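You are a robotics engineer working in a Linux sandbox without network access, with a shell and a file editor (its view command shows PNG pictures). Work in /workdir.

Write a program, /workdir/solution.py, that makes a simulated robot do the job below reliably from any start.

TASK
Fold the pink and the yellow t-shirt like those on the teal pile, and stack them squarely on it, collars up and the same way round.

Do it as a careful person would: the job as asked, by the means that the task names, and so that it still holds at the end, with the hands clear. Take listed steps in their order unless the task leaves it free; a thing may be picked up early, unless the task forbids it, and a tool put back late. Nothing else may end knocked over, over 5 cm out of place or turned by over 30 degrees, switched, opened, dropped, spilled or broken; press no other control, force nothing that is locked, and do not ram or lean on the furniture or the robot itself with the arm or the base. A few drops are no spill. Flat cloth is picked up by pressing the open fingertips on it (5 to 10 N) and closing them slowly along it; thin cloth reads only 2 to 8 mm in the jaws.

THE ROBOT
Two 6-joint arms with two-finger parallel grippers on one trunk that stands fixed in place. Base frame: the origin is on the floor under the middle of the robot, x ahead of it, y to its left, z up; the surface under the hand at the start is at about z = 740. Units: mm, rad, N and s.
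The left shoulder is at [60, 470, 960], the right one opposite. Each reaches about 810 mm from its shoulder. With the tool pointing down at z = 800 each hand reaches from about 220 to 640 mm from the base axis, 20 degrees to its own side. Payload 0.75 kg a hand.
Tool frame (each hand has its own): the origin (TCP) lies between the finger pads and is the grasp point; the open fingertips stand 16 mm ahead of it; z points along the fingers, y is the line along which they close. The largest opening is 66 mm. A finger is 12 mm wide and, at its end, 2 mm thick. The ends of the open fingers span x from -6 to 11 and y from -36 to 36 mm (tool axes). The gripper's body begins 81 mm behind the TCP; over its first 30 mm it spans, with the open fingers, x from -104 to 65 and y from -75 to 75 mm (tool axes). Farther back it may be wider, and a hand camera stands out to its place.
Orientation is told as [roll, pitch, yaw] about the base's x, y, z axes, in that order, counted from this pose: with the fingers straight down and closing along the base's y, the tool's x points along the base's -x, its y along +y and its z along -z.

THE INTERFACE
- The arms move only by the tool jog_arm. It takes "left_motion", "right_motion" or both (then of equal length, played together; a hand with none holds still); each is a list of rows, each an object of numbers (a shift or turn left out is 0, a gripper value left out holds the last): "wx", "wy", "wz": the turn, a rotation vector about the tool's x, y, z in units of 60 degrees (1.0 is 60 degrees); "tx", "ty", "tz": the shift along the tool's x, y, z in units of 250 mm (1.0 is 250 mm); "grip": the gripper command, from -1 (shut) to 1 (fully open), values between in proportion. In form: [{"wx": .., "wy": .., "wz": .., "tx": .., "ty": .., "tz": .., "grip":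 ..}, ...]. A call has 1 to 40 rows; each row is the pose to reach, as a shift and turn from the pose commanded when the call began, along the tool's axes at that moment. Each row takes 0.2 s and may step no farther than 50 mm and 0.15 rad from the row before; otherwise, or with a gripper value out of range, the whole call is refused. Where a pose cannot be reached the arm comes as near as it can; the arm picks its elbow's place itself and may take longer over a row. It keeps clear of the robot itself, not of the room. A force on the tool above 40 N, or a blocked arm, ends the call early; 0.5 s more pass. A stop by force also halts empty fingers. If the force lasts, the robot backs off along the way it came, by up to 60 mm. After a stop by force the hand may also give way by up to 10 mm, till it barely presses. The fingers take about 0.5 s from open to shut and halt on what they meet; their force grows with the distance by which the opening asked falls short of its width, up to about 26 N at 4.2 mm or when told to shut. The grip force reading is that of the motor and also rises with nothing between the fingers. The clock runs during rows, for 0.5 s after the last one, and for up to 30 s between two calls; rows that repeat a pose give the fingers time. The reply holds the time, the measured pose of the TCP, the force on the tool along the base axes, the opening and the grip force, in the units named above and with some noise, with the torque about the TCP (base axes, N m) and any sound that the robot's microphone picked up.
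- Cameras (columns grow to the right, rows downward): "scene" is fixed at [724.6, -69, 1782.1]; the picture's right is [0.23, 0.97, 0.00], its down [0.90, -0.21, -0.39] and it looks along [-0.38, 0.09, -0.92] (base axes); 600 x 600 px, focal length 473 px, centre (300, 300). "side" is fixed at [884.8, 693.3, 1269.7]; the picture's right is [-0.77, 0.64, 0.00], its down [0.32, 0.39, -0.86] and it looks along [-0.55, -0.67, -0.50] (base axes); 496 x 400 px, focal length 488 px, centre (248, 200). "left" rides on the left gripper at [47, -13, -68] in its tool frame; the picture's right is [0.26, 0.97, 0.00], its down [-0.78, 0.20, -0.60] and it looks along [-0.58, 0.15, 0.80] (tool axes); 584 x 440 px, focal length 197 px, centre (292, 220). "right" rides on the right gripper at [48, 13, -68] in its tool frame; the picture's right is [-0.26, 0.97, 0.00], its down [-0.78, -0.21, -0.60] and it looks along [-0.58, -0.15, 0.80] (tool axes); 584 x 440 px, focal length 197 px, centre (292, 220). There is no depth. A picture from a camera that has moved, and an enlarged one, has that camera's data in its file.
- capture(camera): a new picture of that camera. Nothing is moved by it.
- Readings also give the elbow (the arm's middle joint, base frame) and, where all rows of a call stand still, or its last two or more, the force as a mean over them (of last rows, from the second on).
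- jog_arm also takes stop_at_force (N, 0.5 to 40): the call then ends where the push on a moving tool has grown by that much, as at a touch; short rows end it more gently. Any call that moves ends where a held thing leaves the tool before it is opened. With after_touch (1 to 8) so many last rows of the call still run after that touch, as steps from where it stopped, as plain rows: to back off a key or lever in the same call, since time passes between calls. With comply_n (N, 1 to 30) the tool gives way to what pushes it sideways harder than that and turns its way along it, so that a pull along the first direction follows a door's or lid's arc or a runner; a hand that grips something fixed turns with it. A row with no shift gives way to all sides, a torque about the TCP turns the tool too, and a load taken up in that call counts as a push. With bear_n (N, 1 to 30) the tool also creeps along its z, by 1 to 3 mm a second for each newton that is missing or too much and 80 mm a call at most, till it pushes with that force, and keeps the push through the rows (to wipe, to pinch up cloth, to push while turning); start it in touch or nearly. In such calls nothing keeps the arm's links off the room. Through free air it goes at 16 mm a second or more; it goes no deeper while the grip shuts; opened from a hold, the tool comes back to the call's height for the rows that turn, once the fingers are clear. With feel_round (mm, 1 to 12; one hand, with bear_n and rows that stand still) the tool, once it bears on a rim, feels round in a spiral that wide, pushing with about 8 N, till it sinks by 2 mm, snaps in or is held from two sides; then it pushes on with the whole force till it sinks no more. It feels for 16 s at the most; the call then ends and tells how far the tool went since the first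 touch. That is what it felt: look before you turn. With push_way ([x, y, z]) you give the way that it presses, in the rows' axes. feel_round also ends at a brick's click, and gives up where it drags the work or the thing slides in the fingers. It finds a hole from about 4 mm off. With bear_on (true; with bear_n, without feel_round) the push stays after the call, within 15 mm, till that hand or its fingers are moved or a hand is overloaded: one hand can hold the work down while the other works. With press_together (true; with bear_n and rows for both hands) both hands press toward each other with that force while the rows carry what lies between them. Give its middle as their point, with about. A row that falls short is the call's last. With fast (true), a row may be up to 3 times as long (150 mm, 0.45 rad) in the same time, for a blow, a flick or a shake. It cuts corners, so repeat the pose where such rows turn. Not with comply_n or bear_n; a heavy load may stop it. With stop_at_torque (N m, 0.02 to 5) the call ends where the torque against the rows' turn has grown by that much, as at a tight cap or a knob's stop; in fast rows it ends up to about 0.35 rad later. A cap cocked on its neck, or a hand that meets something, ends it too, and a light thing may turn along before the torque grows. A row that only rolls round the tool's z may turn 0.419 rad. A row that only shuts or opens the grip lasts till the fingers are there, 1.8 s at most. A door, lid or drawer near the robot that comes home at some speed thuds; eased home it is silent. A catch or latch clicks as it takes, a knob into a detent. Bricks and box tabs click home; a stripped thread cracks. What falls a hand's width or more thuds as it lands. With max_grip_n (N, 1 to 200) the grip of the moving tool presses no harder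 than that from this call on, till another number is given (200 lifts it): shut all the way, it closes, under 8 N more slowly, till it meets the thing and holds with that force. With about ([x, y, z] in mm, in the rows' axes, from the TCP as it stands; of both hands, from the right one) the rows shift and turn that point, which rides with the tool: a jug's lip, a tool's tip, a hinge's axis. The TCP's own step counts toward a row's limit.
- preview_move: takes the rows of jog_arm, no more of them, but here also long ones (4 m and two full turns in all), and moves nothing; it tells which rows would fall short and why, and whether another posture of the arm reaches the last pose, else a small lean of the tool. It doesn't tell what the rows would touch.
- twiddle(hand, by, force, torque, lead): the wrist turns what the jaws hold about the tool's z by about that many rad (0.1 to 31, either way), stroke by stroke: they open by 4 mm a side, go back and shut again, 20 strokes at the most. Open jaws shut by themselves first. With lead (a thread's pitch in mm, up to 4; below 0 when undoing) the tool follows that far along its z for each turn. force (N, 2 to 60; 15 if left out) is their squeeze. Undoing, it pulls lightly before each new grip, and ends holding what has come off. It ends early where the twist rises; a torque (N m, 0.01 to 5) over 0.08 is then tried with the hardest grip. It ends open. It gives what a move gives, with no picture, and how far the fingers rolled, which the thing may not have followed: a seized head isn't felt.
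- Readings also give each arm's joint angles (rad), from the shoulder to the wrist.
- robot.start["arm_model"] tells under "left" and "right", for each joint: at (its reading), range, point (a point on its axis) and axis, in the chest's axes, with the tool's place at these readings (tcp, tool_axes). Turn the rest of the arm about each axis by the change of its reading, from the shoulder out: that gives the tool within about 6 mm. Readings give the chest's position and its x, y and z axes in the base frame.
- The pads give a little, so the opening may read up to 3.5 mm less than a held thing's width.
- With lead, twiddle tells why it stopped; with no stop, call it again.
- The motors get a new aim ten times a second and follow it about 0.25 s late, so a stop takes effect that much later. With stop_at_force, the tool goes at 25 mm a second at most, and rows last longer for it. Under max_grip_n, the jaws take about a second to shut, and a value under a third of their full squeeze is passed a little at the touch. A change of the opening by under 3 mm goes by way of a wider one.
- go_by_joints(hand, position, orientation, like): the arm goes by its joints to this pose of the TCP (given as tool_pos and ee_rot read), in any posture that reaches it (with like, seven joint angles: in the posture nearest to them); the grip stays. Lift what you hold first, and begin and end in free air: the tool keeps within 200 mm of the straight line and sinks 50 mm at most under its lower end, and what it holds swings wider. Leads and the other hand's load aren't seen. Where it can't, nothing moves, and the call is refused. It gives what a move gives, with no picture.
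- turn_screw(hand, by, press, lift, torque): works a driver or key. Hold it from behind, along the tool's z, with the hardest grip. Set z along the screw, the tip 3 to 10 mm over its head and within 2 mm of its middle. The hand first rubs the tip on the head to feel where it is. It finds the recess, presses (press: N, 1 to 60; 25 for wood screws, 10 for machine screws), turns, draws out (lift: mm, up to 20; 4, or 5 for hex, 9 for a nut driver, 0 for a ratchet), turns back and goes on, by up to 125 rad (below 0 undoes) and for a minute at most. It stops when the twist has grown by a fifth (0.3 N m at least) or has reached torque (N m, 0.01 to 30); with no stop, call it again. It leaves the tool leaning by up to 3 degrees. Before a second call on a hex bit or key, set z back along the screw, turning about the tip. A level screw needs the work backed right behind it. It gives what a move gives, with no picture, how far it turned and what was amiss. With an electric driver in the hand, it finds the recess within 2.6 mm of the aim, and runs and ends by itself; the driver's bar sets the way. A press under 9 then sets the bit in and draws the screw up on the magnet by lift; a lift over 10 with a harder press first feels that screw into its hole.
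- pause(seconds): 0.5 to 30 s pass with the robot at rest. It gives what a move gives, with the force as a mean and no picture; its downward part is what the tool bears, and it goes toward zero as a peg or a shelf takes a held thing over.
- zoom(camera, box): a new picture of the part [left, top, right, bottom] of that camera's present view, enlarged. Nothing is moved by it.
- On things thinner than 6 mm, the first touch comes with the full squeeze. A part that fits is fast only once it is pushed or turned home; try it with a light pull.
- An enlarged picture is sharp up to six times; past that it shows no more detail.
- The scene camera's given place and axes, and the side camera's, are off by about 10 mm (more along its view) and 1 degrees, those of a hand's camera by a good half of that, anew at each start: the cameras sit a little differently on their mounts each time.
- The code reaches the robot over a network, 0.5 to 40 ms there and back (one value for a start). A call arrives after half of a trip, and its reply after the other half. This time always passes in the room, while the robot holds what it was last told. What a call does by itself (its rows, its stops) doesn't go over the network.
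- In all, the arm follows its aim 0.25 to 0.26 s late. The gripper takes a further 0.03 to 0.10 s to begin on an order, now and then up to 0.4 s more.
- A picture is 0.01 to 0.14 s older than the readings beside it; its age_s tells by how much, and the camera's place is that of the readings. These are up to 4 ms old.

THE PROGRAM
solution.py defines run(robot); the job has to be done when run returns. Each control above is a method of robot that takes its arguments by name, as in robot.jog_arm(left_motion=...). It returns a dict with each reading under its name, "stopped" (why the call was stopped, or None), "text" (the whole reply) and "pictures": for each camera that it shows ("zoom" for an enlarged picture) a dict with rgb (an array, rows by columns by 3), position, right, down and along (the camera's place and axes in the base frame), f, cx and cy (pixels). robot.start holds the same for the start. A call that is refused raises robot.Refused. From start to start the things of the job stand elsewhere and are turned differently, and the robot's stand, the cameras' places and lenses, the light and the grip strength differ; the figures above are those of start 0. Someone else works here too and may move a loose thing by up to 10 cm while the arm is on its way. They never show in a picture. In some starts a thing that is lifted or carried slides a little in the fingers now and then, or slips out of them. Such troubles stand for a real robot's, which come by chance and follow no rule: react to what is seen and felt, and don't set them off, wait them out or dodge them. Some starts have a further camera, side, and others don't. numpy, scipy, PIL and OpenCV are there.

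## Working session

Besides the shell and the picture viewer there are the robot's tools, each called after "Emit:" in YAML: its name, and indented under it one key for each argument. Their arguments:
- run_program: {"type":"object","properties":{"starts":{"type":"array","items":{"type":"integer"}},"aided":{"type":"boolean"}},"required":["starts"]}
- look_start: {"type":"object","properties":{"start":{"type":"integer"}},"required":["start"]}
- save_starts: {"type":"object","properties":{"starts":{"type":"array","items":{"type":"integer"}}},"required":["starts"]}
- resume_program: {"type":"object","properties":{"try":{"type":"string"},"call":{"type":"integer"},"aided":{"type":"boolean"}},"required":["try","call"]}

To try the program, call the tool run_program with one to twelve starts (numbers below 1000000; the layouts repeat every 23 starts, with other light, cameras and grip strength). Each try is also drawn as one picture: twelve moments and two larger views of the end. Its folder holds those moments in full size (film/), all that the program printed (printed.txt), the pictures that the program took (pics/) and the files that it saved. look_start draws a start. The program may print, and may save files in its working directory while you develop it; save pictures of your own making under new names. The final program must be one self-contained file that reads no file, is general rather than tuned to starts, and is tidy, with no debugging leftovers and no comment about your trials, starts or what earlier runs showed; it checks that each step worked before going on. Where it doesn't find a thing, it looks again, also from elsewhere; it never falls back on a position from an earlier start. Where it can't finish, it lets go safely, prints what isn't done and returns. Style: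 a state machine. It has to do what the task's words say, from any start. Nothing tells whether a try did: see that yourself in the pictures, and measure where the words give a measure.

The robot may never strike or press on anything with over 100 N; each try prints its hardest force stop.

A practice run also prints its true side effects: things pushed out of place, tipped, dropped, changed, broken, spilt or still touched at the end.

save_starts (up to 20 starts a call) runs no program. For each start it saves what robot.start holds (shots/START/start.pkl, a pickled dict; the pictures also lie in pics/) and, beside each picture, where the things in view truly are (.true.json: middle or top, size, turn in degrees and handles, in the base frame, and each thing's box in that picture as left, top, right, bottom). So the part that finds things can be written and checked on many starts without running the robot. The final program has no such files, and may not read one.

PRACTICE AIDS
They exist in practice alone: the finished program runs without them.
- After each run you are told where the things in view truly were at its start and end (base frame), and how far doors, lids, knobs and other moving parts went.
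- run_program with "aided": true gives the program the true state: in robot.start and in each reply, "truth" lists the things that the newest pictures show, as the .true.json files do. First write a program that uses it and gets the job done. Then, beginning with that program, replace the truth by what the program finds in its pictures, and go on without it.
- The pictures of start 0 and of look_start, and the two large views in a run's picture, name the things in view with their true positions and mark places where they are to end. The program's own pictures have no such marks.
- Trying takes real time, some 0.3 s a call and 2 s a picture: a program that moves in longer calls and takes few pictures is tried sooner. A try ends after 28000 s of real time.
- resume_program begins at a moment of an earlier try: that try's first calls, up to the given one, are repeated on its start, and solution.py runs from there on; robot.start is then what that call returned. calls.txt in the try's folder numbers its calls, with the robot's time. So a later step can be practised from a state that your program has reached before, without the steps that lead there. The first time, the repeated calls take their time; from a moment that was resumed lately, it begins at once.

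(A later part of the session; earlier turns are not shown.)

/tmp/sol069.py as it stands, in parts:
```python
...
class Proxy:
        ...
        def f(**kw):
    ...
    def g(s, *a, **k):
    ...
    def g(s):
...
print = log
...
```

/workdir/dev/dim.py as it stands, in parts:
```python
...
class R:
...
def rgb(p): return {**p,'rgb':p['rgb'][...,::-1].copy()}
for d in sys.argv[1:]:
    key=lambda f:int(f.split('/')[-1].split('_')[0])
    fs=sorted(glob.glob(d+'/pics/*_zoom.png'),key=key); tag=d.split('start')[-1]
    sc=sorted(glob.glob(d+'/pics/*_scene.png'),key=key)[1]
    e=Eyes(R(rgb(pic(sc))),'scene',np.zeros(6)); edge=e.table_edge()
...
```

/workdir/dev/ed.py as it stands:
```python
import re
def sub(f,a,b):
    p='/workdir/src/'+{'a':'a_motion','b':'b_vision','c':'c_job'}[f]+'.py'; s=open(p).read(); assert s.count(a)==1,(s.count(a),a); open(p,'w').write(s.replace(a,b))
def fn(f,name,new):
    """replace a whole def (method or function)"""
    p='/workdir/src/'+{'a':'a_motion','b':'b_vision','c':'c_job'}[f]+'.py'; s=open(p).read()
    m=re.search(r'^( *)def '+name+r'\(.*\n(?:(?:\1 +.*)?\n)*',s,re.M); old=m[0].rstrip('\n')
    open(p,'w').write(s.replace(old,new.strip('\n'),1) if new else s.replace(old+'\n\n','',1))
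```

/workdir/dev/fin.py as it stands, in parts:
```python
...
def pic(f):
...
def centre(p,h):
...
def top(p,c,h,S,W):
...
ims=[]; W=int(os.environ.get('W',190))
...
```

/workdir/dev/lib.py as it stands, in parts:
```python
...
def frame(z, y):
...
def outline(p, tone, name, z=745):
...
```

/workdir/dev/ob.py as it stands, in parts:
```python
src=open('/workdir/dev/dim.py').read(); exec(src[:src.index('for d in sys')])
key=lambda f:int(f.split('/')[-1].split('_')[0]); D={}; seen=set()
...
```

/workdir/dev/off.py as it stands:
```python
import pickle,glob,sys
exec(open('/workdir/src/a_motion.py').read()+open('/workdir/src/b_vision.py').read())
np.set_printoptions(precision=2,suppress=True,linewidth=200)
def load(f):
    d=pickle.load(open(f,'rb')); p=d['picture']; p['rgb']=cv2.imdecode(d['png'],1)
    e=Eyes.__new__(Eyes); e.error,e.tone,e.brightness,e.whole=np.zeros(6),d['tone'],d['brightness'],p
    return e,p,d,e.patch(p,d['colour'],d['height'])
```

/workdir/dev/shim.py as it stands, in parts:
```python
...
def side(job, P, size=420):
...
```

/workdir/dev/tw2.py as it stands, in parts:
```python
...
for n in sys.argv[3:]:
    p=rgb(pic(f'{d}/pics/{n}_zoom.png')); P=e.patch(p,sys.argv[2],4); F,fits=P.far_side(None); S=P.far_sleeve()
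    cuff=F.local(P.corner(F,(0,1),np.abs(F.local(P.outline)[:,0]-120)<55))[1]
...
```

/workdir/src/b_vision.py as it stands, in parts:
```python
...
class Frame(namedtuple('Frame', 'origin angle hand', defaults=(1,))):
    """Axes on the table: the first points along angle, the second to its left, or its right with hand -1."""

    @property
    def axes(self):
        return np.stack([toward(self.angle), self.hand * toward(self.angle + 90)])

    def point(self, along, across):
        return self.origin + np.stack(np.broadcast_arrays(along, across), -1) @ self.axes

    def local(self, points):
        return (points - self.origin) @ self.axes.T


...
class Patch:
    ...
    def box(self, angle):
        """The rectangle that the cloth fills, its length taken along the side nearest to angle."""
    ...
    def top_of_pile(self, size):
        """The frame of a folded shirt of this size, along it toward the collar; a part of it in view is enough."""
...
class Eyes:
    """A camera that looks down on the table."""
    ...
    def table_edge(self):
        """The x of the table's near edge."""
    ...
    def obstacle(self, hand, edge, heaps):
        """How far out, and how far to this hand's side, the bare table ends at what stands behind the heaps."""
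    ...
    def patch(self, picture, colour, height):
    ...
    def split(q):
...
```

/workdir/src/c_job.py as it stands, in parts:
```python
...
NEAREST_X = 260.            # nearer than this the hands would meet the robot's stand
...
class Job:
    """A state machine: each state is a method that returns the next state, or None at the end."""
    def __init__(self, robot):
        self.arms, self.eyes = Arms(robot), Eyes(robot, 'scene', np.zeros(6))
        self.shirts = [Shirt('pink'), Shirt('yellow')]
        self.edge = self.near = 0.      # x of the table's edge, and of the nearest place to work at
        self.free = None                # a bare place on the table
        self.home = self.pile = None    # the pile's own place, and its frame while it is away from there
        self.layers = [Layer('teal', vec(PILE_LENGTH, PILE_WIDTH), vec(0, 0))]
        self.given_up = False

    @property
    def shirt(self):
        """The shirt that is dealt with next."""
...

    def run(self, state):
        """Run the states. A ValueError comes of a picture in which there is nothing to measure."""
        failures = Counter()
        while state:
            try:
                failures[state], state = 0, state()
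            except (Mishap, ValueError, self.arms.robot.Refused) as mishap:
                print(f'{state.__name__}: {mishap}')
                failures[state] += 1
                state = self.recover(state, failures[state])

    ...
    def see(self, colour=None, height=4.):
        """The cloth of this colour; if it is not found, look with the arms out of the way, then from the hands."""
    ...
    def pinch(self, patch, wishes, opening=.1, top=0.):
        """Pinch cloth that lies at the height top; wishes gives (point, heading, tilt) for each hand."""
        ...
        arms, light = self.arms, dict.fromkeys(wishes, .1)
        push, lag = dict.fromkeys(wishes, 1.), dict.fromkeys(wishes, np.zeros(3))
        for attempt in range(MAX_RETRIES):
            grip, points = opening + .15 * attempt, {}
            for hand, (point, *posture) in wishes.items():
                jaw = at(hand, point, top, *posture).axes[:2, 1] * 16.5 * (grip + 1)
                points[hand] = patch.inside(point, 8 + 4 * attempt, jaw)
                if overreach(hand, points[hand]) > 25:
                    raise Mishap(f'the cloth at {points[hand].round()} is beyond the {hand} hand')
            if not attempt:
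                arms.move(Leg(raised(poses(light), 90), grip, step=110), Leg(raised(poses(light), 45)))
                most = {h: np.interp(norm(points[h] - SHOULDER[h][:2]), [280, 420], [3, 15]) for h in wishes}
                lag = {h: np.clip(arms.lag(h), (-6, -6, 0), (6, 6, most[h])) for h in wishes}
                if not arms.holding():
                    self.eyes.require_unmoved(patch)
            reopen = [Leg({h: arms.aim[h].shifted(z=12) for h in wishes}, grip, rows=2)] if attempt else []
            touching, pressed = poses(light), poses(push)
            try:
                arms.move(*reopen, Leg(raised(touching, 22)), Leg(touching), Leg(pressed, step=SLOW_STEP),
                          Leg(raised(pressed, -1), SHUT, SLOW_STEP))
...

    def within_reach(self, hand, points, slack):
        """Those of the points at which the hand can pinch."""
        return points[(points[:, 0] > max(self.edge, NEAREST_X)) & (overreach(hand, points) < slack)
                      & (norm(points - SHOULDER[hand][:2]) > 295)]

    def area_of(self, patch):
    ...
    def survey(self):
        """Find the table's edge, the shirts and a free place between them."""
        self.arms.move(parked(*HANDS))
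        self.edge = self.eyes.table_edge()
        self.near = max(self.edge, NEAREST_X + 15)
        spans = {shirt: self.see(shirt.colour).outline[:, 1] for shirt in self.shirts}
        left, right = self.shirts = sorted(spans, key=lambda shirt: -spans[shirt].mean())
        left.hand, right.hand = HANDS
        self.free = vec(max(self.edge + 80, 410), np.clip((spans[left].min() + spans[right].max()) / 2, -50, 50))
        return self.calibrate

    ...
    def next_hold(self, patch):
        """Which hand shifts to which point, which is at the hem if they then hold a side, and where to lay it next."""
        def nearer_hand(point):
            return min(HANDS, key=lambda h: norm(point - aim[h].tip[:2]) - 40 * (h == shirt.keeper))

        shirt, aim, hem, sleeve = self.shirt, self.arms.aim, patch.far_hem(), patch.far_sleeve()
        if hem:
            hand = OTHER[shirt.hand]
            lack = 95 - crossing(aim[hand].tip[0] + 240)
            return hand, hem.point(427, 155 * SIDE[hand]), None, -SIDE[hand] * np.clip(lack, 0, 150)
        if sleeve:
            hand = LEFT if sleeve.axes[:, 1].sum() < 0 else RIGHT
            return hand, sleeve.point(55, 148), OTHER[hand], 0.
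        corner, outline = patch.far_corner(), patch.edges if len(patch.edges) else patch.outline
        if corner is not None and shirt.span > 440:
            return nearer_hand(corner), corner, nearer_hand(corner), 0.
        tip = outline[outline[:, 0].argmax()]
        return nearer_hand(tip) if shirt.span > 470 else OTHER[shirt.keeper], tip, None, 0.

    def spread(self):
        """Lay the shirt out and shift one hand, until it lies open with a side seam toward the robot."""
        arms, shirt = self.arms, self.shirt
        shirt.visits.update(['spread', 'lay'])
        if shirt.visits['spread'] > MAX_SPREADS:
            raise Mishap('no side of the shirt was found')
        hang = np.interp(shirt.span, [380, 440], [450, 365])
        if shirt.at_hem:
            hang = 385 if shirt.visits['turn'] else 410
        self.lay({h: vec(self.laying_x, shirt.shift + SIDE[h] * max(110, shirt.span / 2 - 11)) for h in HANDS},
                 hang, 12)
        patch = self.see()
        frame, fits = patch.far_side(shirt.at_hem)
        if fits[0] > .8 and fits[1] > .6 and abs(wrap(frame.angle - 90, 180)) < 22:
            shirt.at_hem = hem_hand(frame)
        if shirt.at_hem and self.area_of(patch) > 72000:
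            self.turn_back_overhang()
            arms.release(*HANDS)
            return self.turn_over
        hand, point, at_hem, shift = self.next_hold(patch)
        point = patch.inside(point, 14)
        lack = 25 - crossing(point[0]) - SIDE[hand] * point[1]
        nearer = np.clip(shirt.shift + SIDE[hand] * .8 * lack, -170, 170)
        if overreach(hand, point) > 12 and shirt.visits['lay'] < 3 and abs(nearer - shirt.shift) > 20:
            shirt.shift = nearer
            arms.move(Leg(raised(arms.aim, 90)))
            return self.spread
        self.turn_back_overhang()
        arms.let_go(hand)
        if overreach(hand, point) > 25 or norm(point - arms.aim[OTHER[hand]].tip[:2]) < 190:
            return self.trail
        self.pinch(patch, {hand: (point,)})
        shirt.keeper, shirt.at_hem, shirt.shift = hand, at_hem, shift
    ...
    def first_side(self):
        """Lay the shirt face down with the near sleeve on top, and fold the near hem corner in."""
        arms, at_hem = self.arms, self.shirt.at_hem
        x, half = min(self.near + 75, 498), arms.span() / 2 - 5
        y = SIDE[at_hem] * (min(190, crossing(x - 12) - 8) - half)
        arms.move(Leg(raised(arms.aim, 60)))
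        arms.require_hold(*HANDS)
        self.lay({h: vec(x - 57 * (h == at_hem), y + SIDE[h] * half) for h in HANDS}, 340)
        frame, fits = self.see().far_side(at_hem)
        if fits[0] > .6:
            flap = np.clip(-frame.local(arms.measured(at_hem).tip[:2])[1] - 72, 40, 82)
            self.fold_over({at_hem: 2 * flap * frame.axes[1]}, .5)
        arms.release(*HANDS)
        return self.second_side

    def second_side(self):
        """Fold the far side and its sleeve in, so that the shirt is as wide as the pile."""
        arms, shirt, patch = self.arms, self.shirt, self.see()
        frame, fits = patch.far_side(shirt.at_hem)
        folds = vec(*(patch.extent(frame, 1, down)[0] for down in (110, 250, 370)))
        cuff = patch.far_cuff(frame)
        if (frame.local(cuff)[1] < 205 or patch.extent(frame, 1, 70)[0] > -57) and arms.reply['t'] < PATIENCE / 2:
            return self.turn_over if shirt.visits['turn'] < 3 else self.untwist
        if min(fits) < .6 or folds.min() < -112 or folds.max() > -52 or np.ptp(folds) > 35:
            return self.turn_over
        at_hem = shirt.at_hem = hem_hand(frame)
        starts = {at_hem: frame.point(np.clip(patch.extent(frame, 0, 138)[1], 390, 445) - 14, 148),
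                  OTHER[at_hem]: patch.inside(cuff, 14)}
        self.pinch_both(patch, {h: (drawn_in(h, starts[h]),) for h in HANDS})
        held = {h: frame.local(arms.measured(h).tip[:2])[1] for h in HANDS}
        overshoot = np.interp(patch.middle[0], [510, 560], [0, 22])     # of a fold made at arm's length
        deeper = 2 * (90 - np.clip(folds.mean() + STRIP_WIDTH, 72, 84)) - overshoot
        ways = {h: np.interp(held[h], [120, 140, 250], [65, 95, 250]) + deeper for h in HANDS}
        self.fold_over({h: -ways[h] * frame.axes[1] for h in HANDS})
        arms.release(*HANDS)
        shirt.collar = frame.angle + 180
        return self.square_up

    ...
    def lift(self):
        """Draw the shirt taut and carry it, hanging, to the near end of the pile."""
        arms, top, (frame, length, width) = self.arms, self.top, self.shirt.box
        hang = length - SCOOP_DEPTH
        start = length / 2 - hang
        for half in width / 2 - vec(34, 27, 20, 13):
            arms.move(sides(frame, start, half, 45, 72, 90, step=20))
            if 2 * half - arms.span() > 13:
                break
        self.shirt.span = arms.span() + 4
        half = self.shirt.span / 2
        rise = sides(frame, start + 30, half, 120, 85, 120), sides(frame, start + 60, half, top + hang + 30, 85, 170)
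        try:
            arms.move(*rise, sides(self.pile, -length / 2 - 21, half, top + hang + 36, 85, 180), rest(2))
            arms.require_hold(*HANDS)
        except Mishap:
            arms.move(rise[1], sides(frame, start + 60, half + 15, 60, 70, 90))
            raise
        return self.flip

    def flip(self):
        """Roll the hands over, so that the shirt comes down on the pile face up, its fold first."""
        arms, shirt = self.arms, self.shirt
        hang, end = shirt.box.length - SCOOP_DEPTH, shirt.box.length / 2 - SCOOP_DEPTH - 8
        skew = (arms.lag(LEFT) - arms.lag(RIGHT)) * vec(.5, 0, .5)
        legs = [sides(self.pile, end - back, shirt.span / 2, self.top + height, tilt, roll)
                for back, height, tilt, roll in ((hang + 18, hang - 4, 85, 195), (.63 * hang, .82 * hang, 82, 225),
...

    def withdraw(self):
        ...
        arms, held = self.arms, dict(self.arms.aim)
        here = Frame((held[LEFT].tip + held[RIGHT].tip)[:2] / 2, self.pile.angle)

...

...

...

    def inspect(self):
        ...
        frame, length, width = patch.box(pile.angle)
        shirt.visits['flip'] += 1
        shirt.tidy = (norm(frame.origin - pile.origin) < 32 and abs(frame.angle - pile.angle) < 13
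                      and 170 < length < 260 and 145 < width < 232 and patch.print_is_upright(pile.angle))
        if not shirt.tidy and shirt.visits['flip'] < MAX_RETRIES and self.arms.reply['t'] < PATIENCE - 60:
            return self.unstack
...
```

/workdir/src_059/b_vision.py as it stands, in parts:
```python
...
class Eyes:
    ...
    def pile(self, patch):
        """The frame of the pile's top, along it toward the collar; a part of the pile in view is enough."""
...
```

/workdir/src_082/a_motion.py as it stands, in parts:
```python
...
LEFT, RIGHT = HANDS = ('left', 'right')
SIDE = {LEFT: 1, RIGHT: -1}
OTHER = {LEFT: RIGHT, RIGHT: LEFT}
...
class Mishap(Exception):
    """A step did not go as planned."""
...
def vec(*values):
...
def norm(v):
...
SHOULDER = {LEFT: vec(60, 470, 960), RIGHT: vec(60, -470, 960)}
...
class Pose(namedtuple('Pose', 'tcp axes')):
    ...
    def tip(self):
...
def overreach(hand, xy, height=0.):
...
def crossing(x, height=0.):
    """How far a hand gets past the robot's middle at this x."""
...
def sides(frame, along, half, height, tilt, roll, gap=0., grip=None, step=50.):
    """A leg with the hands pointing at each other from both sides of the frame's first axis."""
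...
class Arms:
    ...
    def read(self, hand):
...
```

```bash
cd /workdir; python3 - <<'E'
exec(open('dev/ed.py').read())
sub('c','''        self.home = self.pile = None    # the pile's''','''        self.obstacles = {}             # the near inner corners of the basket and the pile, by the hand on that side
        self.home = self.pile = None    # the pile's''')
sub('c','''        spans = {shirt: self.see(shirt.colour).outline[:, 1] for shirt in self.shirts}
''','''        heaps = [self.see(shirt.colour) for shirt in self.shirts]
        self.obstacles = {h: self.eyes.obstacle(h, self.edge, heaps) for h in HANDS}
        spans = {shirt: heap.outline[:, 1] for shirt, heap in zip(self.shirts, heaps)}
''')
sub('c','''"""Find the table's edge, the shirts and a free place between them."""''','''"""Find the table's edge, the shirts, what stands behind them, and a free place between them."""''')
sub('c','''                    raise Mishap(f'the cloth at {points[hand].round()} is beyond the {hand} hand')
''','''                    raise Mishap(f'the cloth at {points[hand].round()} is beyond the {hand} hand')
                if SIDE[hand] * points[hand][1] > self.room(hand, points[hand][0] - 15):
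                    raise Mishap(f'the cloth at {points[hand].round()} lies on something else')
''')
sub('c','''    def within_reach(self, hand, points, slack):
        """Those of the points at which the hand can pinch."""
        return points[(points[:, 0] > max(self.edge, NEAREST_X)) & (overreach(hand, points) < slack)
                      & (norm(points - SHOULDER[hand][:2]) > 295)]
''','''    def room(self, hand, x):
        """How far to this hand's side the table is free at this x."""
        near, inner = self.obstacles[hand]
        return np.where(x > near - 20, inner, np.inf)

    def kept_clear(self, x, y, half):
        """The y nearest to this one at which the table is free, out to x, for half to either side."""
        return np.clip(y, half - self.room(RIGHT, x), self.room(LEFT, x) - half)

    def within_reach(self, hand, points, slack):
        """Those of the points at which the hand can pinch."""
        x, y = points.T
        return points[(x > max(self.edge, NEAREST_X)) & (SIDE[hand] * y < self.room(hand, x) - 15)
                      & (overreach(hand, points) < slack) & (norm(points - SHOULDER[hand][:2]) > 295)]
''')
sub('c','''            hang = 385 if shirt.visits['turn'] else 410
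''','''            hang = 385 if shirt.visits['turn'] else 410
            shirt.shift = self.kept_clear(self.laying_x + 290, shirt.shift, 225)
''')
sub('c','''        if overreach(hand, point) > 12 and shirt.visits['lay'] < 3 and abs(nearer - shirt.shift) > 20:
''','''        leeway = 40 + (self.room(hand, patch.outline[:, 0]) - SIDE[hand] * patch.outline[:, 1]).min()
        if overreach(hand, point) > 12 and shirt.visits['lay'] < 3 and 20 < abs(nearer - shirt.shift) < leeway:
''')
sub('c','''        y = SIDE[at_hem] * (min(190, crossing(x - 12) - 8) - half)
''','''        middle = SIDE[at_hem] * (min(210, crossing(x - 12) + 12) - half)        # between the far sleeve and the hem
        y = self.kept_clear(x + 240, middle, 205) - 20 * SIDE[at_hem]
''')
E
grep -l 'job.edge' dev/h_*.py; cat dev/h_fold.py dev/h_end.py | head -40; M=1 python3 dev/seq.py 10 runs/082_start263 runs/082_start268 runs/082_start257 runs/082_start256;  cp view/t.png view/u.png
```

```text
def STOP(job,name):
    return job.arms.robot.t>500
def SETUP(job):
    job.survey(); fs=sorted(glob.glob('/workdir/runs/059_start124/v*.pkl')); g=lambda k:[f for f in fs if k in f]
    fs=g('turn_over')[-1:]+g('first_side')[-1:]+g('second_side')[-3:-2]+g('halve')[-2:-1]*3+g('halve')[-1:]+g('smooth')[-1:]+g('swing')[2:4]; look=Eyes.look
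    def fake(s,colour,height=4.):
        if not fs: raise SystemExit
        d=pickle.load(open(fs.pop(0),'rb')); p=d['picture']; p['rgb']=cv2.imdecode(d['png'],1); k=s.tone,s.brightness; s.tone,s.brightness=d['tone'],d['brightness']
        o=s.patch(p,d['colour'],d['height']); s.tone,s.brightness=k; return o
    Eyes.look=fake; Eyes.require_unmoved=lambda s,p:0
    return 'turn_over'
def STOP(job,name):
    return job.arms.robot.t>400
def SETUP(job):
    job.survey(); s=job.shirt
    Patch.box=lambda self,a: Box(Frame(job.ready_place+G.get('d',0),a),215,185)
    job.fetch_pile.__wrapped__ if 0 else None
    for f in (job.fetch_pile,job.set_aside):
        try: f()
        except Mishap as m: log(m)
    log(job.look_down(RIGHT,vec(700,-400),'teal',39)); job.shirt.collar=90; G['d']=vec(20,-150); job.swing(); G['d']=0
    for s in job.shirts: s.stage=FOLDED; s.collar=180
    job.pile=Frame(job.stacking_place,3)
    return 'plan'
```

View /workdir/view/u.png

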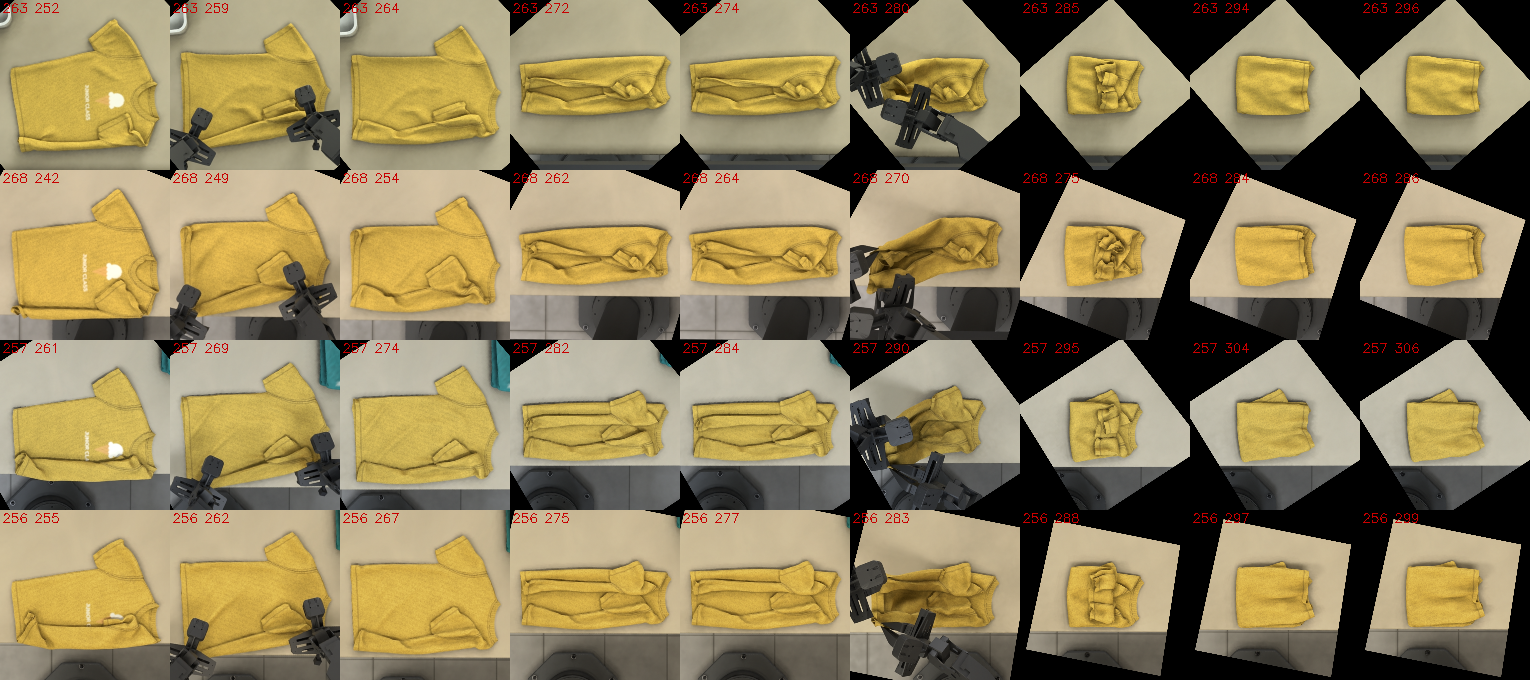

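```bash
cd /workdir; python3 - <<'E'
exec(open('dev/ed.py').read())
sub('c','[120, 140, 250], [65, 95, 250]','[120, 140, 195, 250], [65, 95, 175, 234]')
E
dev/smoke.sh 2>&1 | cut -c1-220; cat src/a_motion.py src/b_vision.py src/c_job.py > solution.py; python3 -m py_compile solution.py; cp solution.py plain_083.py; cp -r src src_083; awk 'length>120' solution.py
```

```text
fold 1: survey turn_over first_side second_side square_up halve smooth 
smoke 1: survey plan pick trail stretch spread turn_over 
spread: no side of the shirt was found
trail: the trailing end is out of reach
end 3: survey fetch_pile set_aside swing plan bring scoop lift flip withdraw inspect unstack begin_anew return_pile pick trail 
trail: the trailing end is out of reach
end 1: survey fetch_pile set_aside swing plan bring scoop lift flip withdraw inspect unstack begin_anew return_pile pick trail 
trail: the trailing end is out of reach
```

Emit:
run_program:
  starts: [298,321,286,292]

```text
start 298: the program ran to its end; ended at 725 s after 554 calls; force stops 1, the hardest at 43 N; side effects: none; picture: runs/083_start298/film.png
truly, at the start (base frame, mm): pink t-shirt middle [328.0, 230.0, 766.0], its own corners (two of the hem, then the upper outer ends) [[346.0, 229.0, 741.0], [297.0, 274.0, 741.0], [266.0, 302.0, 745.0], [412.0, 177.0, 741.0]], the middle of its top edge [295.0, 340.0, 741.0], 24% lying open; yellow t-shirt middle [285.0, -540.0, 766.0], its own corners (two of the hem, then the upper outer ends) [[272.0, -527.0, 741.0], [278.0, -593.0, 741.0], [282.0, -635.0, 745.0], [257.0, -445.0, 741.0]], the middle of its top edge [236.0, -644.0, 741.0], 24% lying open
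truly, at the end (base frame, mm): pink t-shirt middle [544.0, -588.0, 813.0], its own corners (two of the hem, then the upper outer ends) [[625.0, -540.0, 798.0], [629.0, -619.0, 810.0], [544.0, -568.0, 806.0], [571.0, -590.0, 803.0]], the middle of its top edge [650.0, -582.0, 789.0], 28% lying open; yellow t-shirt middle [544.0, -591.0, 791.0], its own corners (two of the hem, then the upper outer ends) [[602.0, -486.0, 780.0], [622.0, -629.0, 787.0], [612.0, -566.0, 786.0], [539.0, -600.0, 792.0]], the middle of its top edge [673.0, -576.0, 780.0], 32% lying open
turn_over: the fingers did not catch the cloth
spread: the fingers did not catch the cloth
scoop: the fingers did not get under the shirt
scoop: the fingers did not get under the shirt

start 321: the program ran to its end; ended at 1144 s after 775 calls; force stops 0; side effects: none; picture: runs/083_start321/film.png
truly, at the start (base frame, mm): pink t-shirt middle [328.0, 230.0, 766.0], its own corners (two of the hem, then the upper outer ends) [[346.0, 229.0, 741.0], [297.0, 274.0, 741.0], [266.0, 302.0, 745.0], [412.0, 177.0, 741.0]], the middle of its top edge [295.0, 340.0, 741.0], 24% lying open; yellow t-shirt middle [285.0, -540.0, 766.0], its own corners (two of the hem, then the upper outer ends) [[272.0, -527.0, 741.0], [278.0, -593.0, 741.0], [282.0, -635.0, 745.0], [257.0, -445.0, 741.0]], the middle of its top edge [236.0, -644.0, 741.0], 24% lying open; folded teal t-shirt middle [545.0, -595.0, 771.0], turned -89.0 degrees
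truly, at the end (base frame, mm): pink t-shirt middle [539.0, -580.0, 815.0], its own corners (two of the hem, then the upper outer ends) [[624.0, -538.0, 816.0], [632.0, -601.0, 805.0], [525.0, -535.0, 814.0], [571.0, -581.0, 818.0]], the middle of its top edge [644.0, -574.0, 814.0], 24% lying open; yellow t-shirt middle [541.0, -578.0, 792.0], its own corners (two of the hem, then the upper outer ends) [[626.0, -526.0, 786.0], [635.0, -582.0, 799.0], [579.0, -598.0, 791.0], [542.0, -616.0, 795.0]], the middle of its top edge [652.0, -577.0, 793.0], 27% lying open
spread: no side of the shirt was found
spread: the cloth at [568. 156.] lies on something else
spread: the cloth at [596. 138.] lies on something else
spread: the cloth at [602. 122.] lies on something else
spread: the cloth at [606. 124.] lies on something else

start 286: the program ran to its end; ended at 1071 s after 812 calls; force stops 0; side effects: none; picture: runs/083_start286/film.png
truly, at the start (base frame, mm): pink t-shirt middle [416.0, 226.0, 766.0], its own corners (two of the hem, then the upper outer ends) [[432.0, 216.0, 741.0], [412.0, 279.0, 741.0], [399.0, 319.0, 745.0], [464.0, 139.0, 741.0]], the middle of its top edge [442.0, 338.0, 741.0], 24% lying open; yellow t-shirt middle [324.0, -514.0, 766.0], its own corners (two of the hem, then the upper outer ends) [[308.0, -504.0, 741.0], [330.0, -567.0, 741.0], [345.0, -607.0, 745.0], [274.0, -428.0, 741.0]], the middle of its top edge [302.0, -626.0, 741.0], 24% lying open
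truly, at the end (base frame, mm): pink t-shirt middle [586.0, -537.0, 816.0], its own corners (two of the hem, then the upper outer ends) [[643.0, -464.0, 815.0], [694.0, -529.0, 804.0], [572.0, -505.0, 800.0], [621.0, -551.0, 818.0]], the middle of its top edge [692.0, -510.0, 800.0], 27% lying open; yellow t-shirt middle [585.0, -536.0, 793.0], its own corners (two of the hem, then the upper outer ends) [[644.0, -513.0, 796.0], [686.0, -564.0, 783.0], [627.0, -541.0, 795.0], [588.0, -576.0, 795.0]], the middle of its top edge [686.0, -529.0, 783.0], 25% lying open
stretch: a move ended early: stopped in row 3 (right hand): the held thing left the tool; the commanded pose is now the measured one
spread: no side of the shirt was found

start 292: the program ran to its end; ended at 632 s after 478 calls; force stops 0; side effects: none; picture: runs/083_start292/film.png
truly, at the start (base frame, mm): pink t-shirt middle [376.0, 415.0, 766.0], its own corners (two of the hem, then the upper outer ends) [[394.0, 409.0, 741.0], [358.0, 466.0, 741.0], [335.0, 501.0, 745.0], [443.0, 343.0, 741.0]], the middle of its top edge [373.0, 530.0, 741.0], 24% lying open; yellow t-shirt middle [312.0, -302.0, 766.0], its own corners (two of the hem, then the upper outer ends) [[295.0, -292.0, 741.0], [319.0, -355.0, 741.0], [334.0, -394.0, 745.0], [260.0, -217.0, 741.0]], the middle of its top edge [292.0, -415.0, 741.0], 24% lying open
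truly, at the end (base frame, mm): pink t-shirt middle [575.0, -338.0, 812.0], its own corners (two of the hem, then the upper outer ends) [[668.0, -293.0, 808.0], [671.0, -406.0, 804.0], [560.0, -286.0, 816.0], [592.0, -339.0, 805.0]], the middle of its top edge [683.0, -312.0, 801.0], 27% lying open; yellow t-shirt middle [570.0, -345.0, 791.0], its own corners (two of the hem, then the upper outer ends) [[664.0, -326.0, 790.0], [670.0, -394.0, 783.0], [562.0, -304.0, 794.0], [616.0, -362.0, 786.0]], the middle of its top edge [681.0, -328.0, 783.0], 29% lying open
spread: no side of the shirt was found
```

```bash
cd /workdir; python3 dev/dim.py runs/083*; COLS=12 W=140 python3 dev/fin.py runs/083*; cp view/t.png view/u.png; ALL=8:56 W=140 COLS=12 python3 dev/fin.py runs/083_start292 runs/083_start286
```

```text
286 -
292 edge208 | y 205x194 off-5,-8 a3 x[-110,110] y[-110,96] pr-6 | p 203x190 off-3,-6 a3 x[-110,113] y[-108,96] pr-14
298 edge224 | y 223x197 off5,-7 a6 x[-113,125] y[-112,116] pr-7 | p 198x198 off-1,-4 a5 x[-105,111] y[-107,105] pr-17
321 edge222 | y 207x187 off0,5 a5 x[-110,117] y[-96,102] pr-6 | p 198x177 off-2,3 a7 x[-108,109] y[-100,97] pr-13
```

View /workdir/view/u.png

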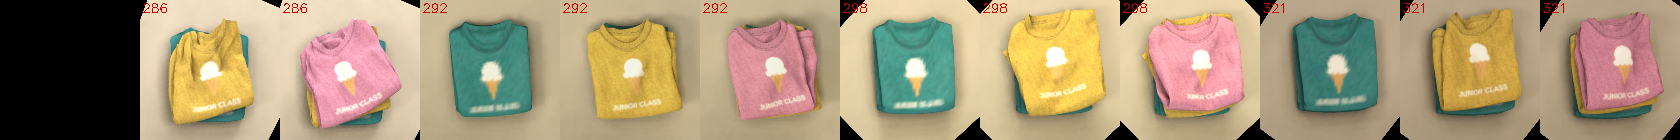

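View /workdir/view/t.png

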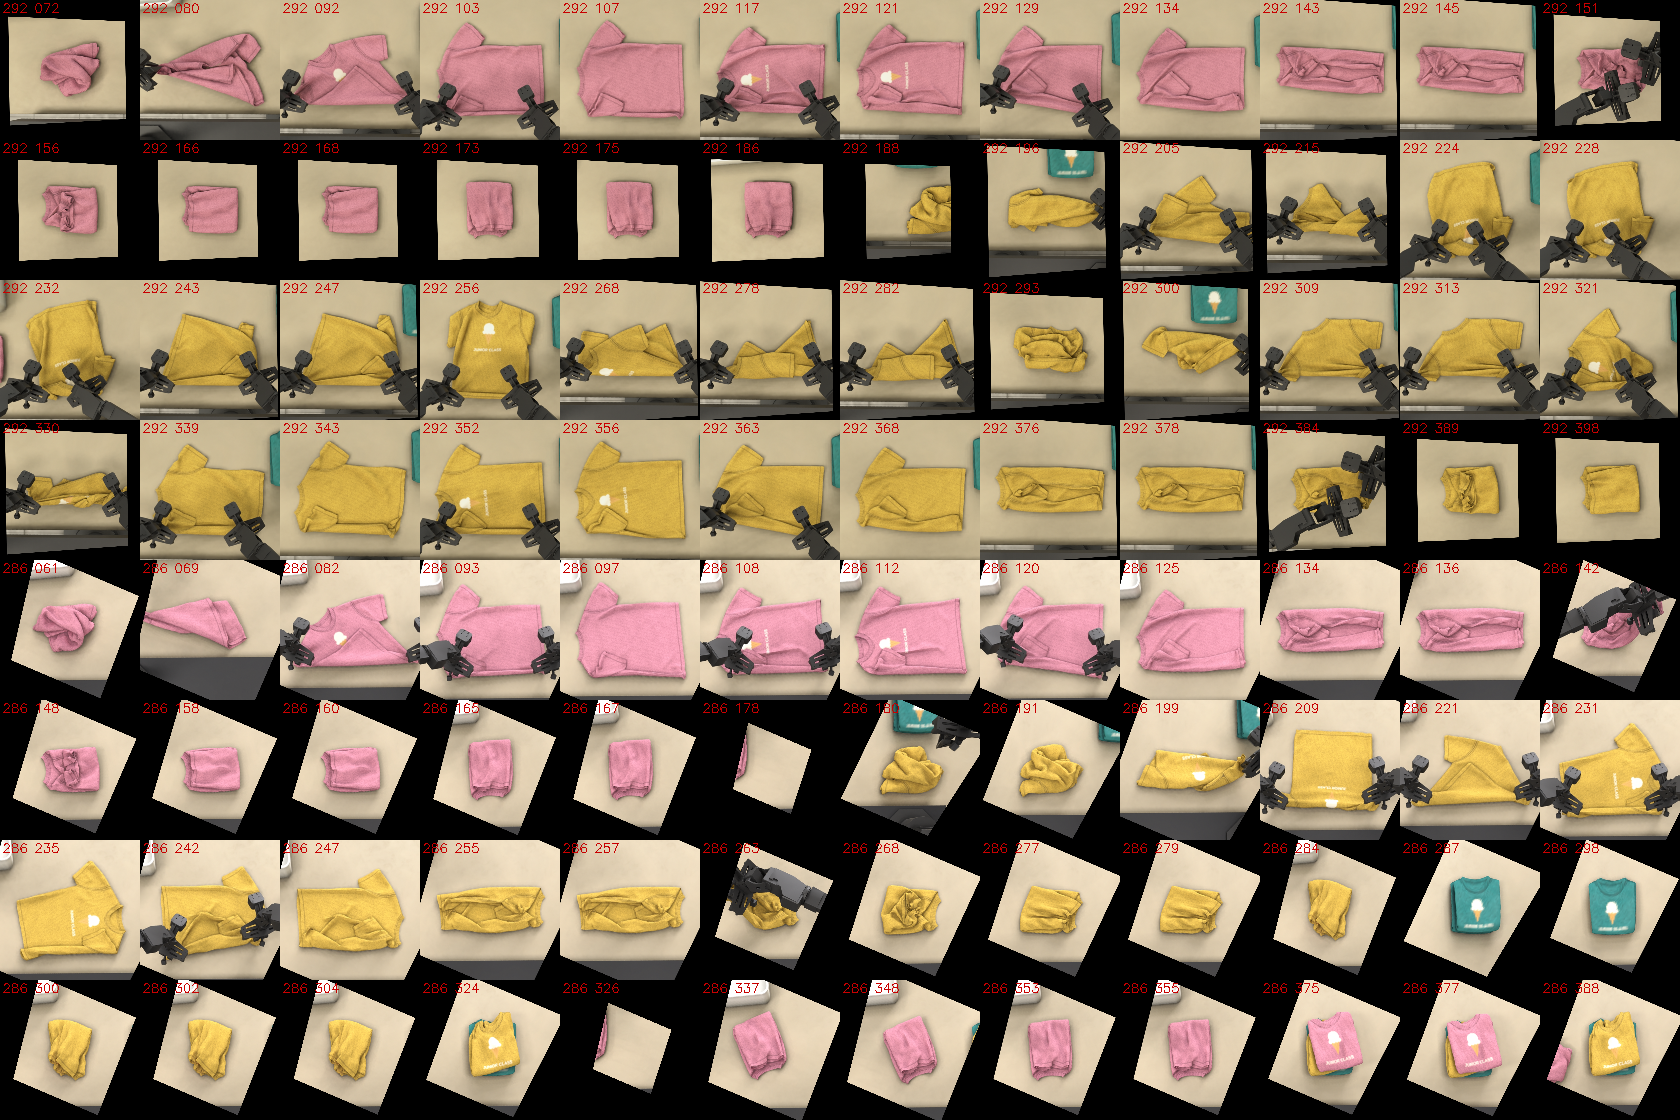

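```bash
cd /workdir; cat > dev/q.py <<'E'
src=open('/workdir/dev/dim.py').read(); exec(src[:src.index('for d in sys')])
d='runs/083_start286'; key=lambda f:int(f.split('/')[-1].split('_')[0])
e=Eyes(R(rgb(pic(sorted(glob.glob(d+'/pics/*_scene.png'),key=key)[1]))),'scene',np.zeros(6)); e.table_edge()
Z=sorted(map(key,glob.glob(d+'/pics/*_zoom.png'))); print(Z[-8:]); g=lambda n:rgb(pic(f'{d}/pics/{n}_zoom.png')); ims=[]
for n in 287,298: print(n,e.patch(g(n),'teal',39).top_of_pile(vec(212,180)))
for n,c,h in [(304,'yellow',12),(324,'yellow',60),(355,'pink',12),(375,'pink',81)]+[(n,'pink',81) for n in Z[-5:]]:
    try: print(n,c,e.patch(g(n),c,h).box(0))
    except Exception as x: print(n,x)
for n in [298,304,324,355,375]+Z[-5:]:
    p=pic(f'{d}/pics/{n}_zoom.png'); ims.append(top(p,centre(p,50),50,360,170))
cv2.imwrite('view/u.png',np.hstack(ims))
E
python3 dev/q.py | cut -c1-200; ALL=24:72 W=130 COLS=12 python3 dev/fin.py runs/083_start321
```

```text
[780, 794, 796, 798, 800, 819, 822, 836]
287 Frame(origin=array([ 590.26, -528.87]), angle=np.float64(0.3914448617985135), hand=1)
298 Frame(origin=array([ 417.91, -181.71]), angle=np.float64(-0.21494134911634086), hand=1)
304 yellow Box(frame=Frame(origin=array([420.7 , 160.86]), angle=np.float64(-7.819316019894946), hand=1), length=np.float64(212.754959260526), width=np.float64(152.39464396069724))
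324 yellow Box(frame=Frame(origin=array([ 409.66, -173.57]), angle=np.float64(13.220915577750551), hand=1), length=np.float64(194.20924249612898), width=np.float64(182.45901301948214))
355 pink Box(frame=Frame(origin=array([423.74, 165.98]), angle=np.float64(4.820535920704003), hand=1), length=np.float64(218.63967564514613), width=np.float64(164.64110221330463))
375 pink Box(frame=Frame(origin=array([ 409.89, -188.67]), angle=np.float64(13.725451123196237), hand=1), length=np.float64(197.73344177362253), width=np.float64(167.70516753913026))
798 pink Box(frame=Frame(origin=array([390.07, 150.77]), angle=np.float64(-0.7713263530173239), hand=1), length=np.float64(195.12915274773542), width=np.float64(152.63628976352618))
800 pink Box(frame=Frame(origin=array([390.06, 150.76]), angle=np.float64(-0.7606113614989826), hand=1), length=np.float64(195.14514758878036), width=np.float64(152.7910923692822))
819 pink Box(frame=Frame(origin=array([ 424.57, -183.31]), angle=np.float64(25.513683172532122), hand=1), length=np.float64(194.7072216361999), width=np.float64(192.9786765694229))
822 pink Box(frame=Frame(origin=array([ 424.57, -183.26]), angle=np.float64(25.52611988876114), hand=1), length=np.float64(194.72990910541685), width=np.float64(193.01696049278124))
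836 pink Box(frame=Frame(origin=array([ 582.4 , -514.99]), angle=np.float64(27.14501984063112), hand=1), length=np.float64(192.13960600273714), width=np.float64(204.8790861325839))
```

View /workdir/view/u.png

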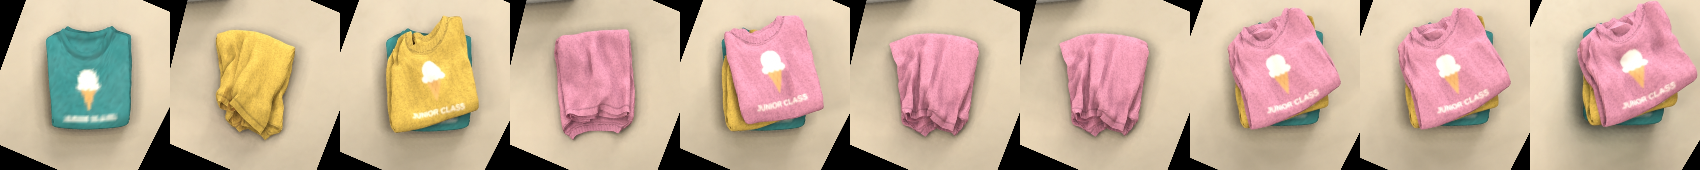

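View /workdir/view/t.png

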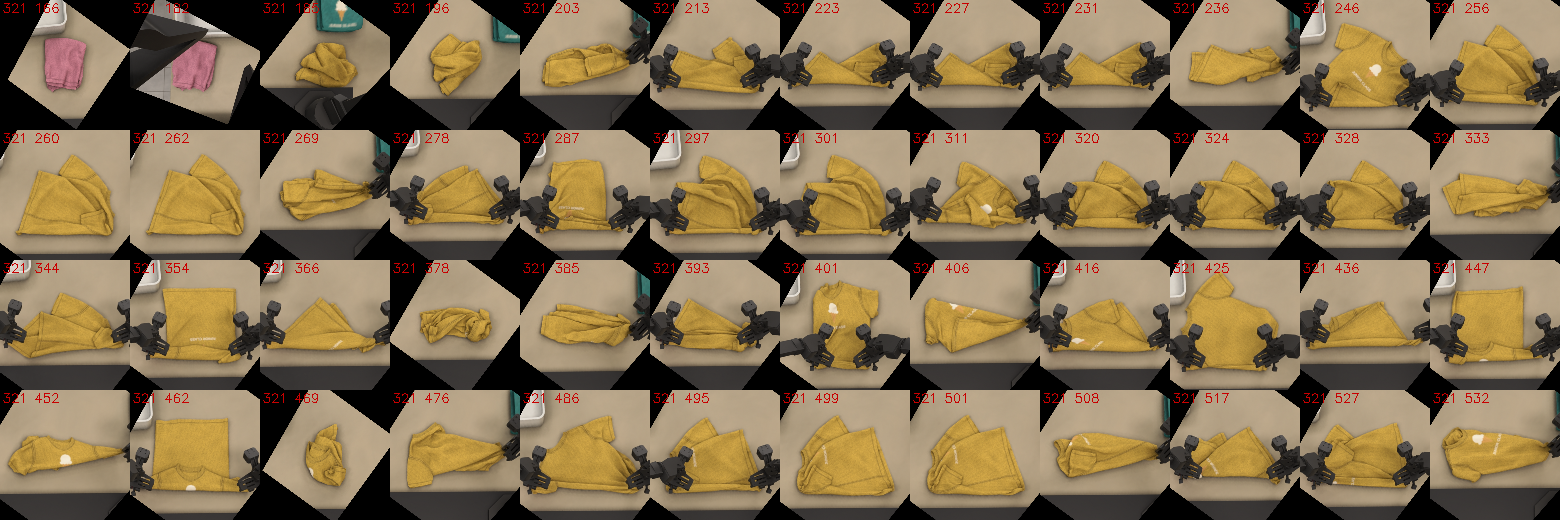

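```bash
cd /workdir; python3 - <<'E'
exec(open('dev/ed.py').read())
sub('c','''        self.given_up = False
''','''        self.veer = 3.                  # by how much a shirt turns as it is laid on the pile
        self.given_up = False
''')
sub('c','''    def run(self, state):''','''    @property
    def target(self):
        """The frame in which a shirt is laid down, so that it ends in line with the pile."""
        return self.pile._replace(angle=self.pile.angle - self.veer)

    def run(self, state):''')
sub('c','sides(self.pile, -length / 2 - 21','sides(self.target, -length / 2 - 21')
sub('c','sides(self.pile, end - back','sides(self.target, end - back')
sub('c','[:2] / 2, self.pile.angle)','[:2] / 2, self.target.angle)')
sub('c','''        shirt.visits['flip'] += 1
''','''        shirt.visits['flip'] += 1
        if abs(frame.angle - pile.angle) < 25:
            self.veer = np.clip(self.veer + (frame.angle - pile.angle) / 2, -6, 10)
''')
sub('c','abs(frame.angle - pile.angle) < 13','abs(frame.angle - pile.angle) < 15')
sub('c','''    def kept_clear(self''','''    def leeway(self, hand, points):
        """How much farther to this hand's side the points could lie."""
        return self.room(hand, points[..., 0]) - SIDE[hand] * points[..., 1]

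    def kept_clear(self''')
sub('c','''        x, y = points.T
        return points[(x > max(self.edge, NEAREST_X)) & (SIDE[hand] * y < self.room(hand, x) - 15)
''','''        return points[(points[:, 0] > max(self.edge, NEAREST_X)) & (self.leeway(hand, points) > 15)
''')
sub('c','if SIDE[hand] * points[hand][1] > self.room(hand, points[hand][0] - 15):','if self.leeway(hand, points[hand] - vec(15, 0)) < 0:')
sub('c','''        leeway = 40 + (self.room(hand, patch.outline[:, 0]) - SIDE[hand] * patch.outline[:, 1]).min()
''','''        most = self.leeway(hand, patch.outline).min() + 40
''')
sub('c','shirt.shift) < leeway:','shirt.shift) < most:')
sub('c','''            hand = OTHER[shirt.hand]
            lack = 95 - crossing(aim[hand].tip[0] + 240)
            return hand, hem.point(427, 155 * SIDE[hand]), None,''','''            corners = {h: hem.point(427, 155 * SIDE[h]) for h in (OTHER[shirt.hand], shirt.hand)}
            hand = max(corners, key=lambda h: self.leeway(h, corners[h]) > 0)
            lack = 95 - crossing(aim[hand].tip[0] + 240)
            return hand, corners[hand], None,''')
E
dev/smoke.sh 2>&1 | cut -c1-220; cat src/a_motion.py src/b_vision.py src/c_job.py > solution.py; python3 -m py_compile solution.py; awk 'length>120' solution.py
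cat > dev/q2.py <<'E'
src=open('/workdir/dev/dim.py').read(); exec(src[:src.index('for d in sys')]); exec(open('/workdir/src/c_job.py').read())
import types
d='runs/083_start321'; key=lambda f:int(f.split('/')[-1].split('_')[0])
e=Eyes(R(rgb(pic(sorted(glob.glob(d+'/pics/*_scene.png'),key=key)[1]))),'scene',np.zeros(6)); edge=e.table_edge()
J=Job(types.SimpleNamespace(start=pickle.load(open('shots/22/start.pkl','rb')))); H=[e.patch(e.whole,c,4) for c in('pink','yellow')]
J.obstacles={h:e.obstacle(h,edge,H) for h in HANDS}; J.shirt.hand=RIGHT; J.shirt.keeper=LEFT; print(J.obstacles)
for n in 354,447,462: print(J.next_hold(e.patch(rgb(pic(f'{d}/pics/{n}_zoom.png')),'yellow',4)))
for J.edge in 220,360,460:
  for J.veer in 0,3,10:
    J.pile=Frame(J.stacking_place,0); L=sides(J.target,49,62,80,70,270).poses
    print(J.edge,J.veer,*[(J.target.local(L[h].tip[:2]).round(),L[h].axes[:,2].round(2),L[h].axes[2,1].round(2)) for h in HANDS])
E
python3 dev/q2.py | sed 's/array//g; s/np.float64//g'
```

```text
fold 1: survey turn_over first_side second_side square_up halve smooth 
smoke 1: survey plan pick trail stretch spread turn_over 
spread: no side of the shirt was found
trail: the trailing end is out of reach
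end 3: survey fetch_pile set_aside swing plan bring scoop lift flip withdraw inspect unstack begin_anew return_pile pick trail 
trail: the trailing end is out of reach
end 1: survey fetch_pile set_aside swing plan bring scoop lift flip withdraw inspect unstack begin_anew return_pile pick trail 
trail: the trailing end is out of reach
{'left': ([564., 120.]), 'right': ([468., 518.])}
('left', ([600.42, 105.79]), None, (-59.83235545346173))
('right', ([ 607.37, -146.02]), None, (76.25627625148957))
('right', ([ 623.19, -180.83]), None, (76.25627625148957))
220 0 (([49., 62.]), ([ 0.08, -0.94, -0.34]), (0.94)) (([ 49., -62.]), ([ 0.08,  0.94, -0.34]), (-0.94))
220 3 (([49., 62.]), ([ 0.07, -0.94, -0.34]), (0.94)) (([ 49., -62.]), ([ 0.13,  0.93, -0.34]), (-0.94))
220 10 (([49., 62.]), ([ 0.15, -0.93, -0.34]), (0.94)) (([ 49., -62.]), ([ 0.24,  0.91, -0.34]), (-0.94))
360 0 (([49., 62.]), ([ 0.08, -0.94, -0.34]), (0.94)) (([ 49., -62.]), ([ 0.08,  0.94, -0.34]), (-0.94))
360 3 (([49., 62.]), ([ 0.07, -0.94, -0.34]), (0.94)) (([ 49., -62.]), ([ 0.13,  0.93, -0.34]), (-0.94))
360 10 (([49., 62.]), ([ 0.15, -0.93, -0.34]), (0.94)) (([ 49., -62.]), ([ 0.24,  0.91, -0.34]), (-0.94))
460 0 (([53., 63.]), ([ 0.3 , -0.87, -0.39]), (0.91)) (([ 49., -62.]), ([ 0.08,  0.94, -0.34]), (-0.94))
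460 3 (([49., 62.]), ([ 0.35, -0.87, -0.34]), (0.94)) (([ 49., -62.]), ([ 0.13,  0.93, -0.34]), (-0.94))
460 10 (([49., 62.]), ([ 0.46, -0.82, -0.34]), (0.94)) (([ 49., -62.]), ([ 0.24,  0.91, -0.34]), (-0.94))
```

```bash
cd /workdir; cp solution.py plain_084.py; cp -r src src_084
```

```text
(no output)
```

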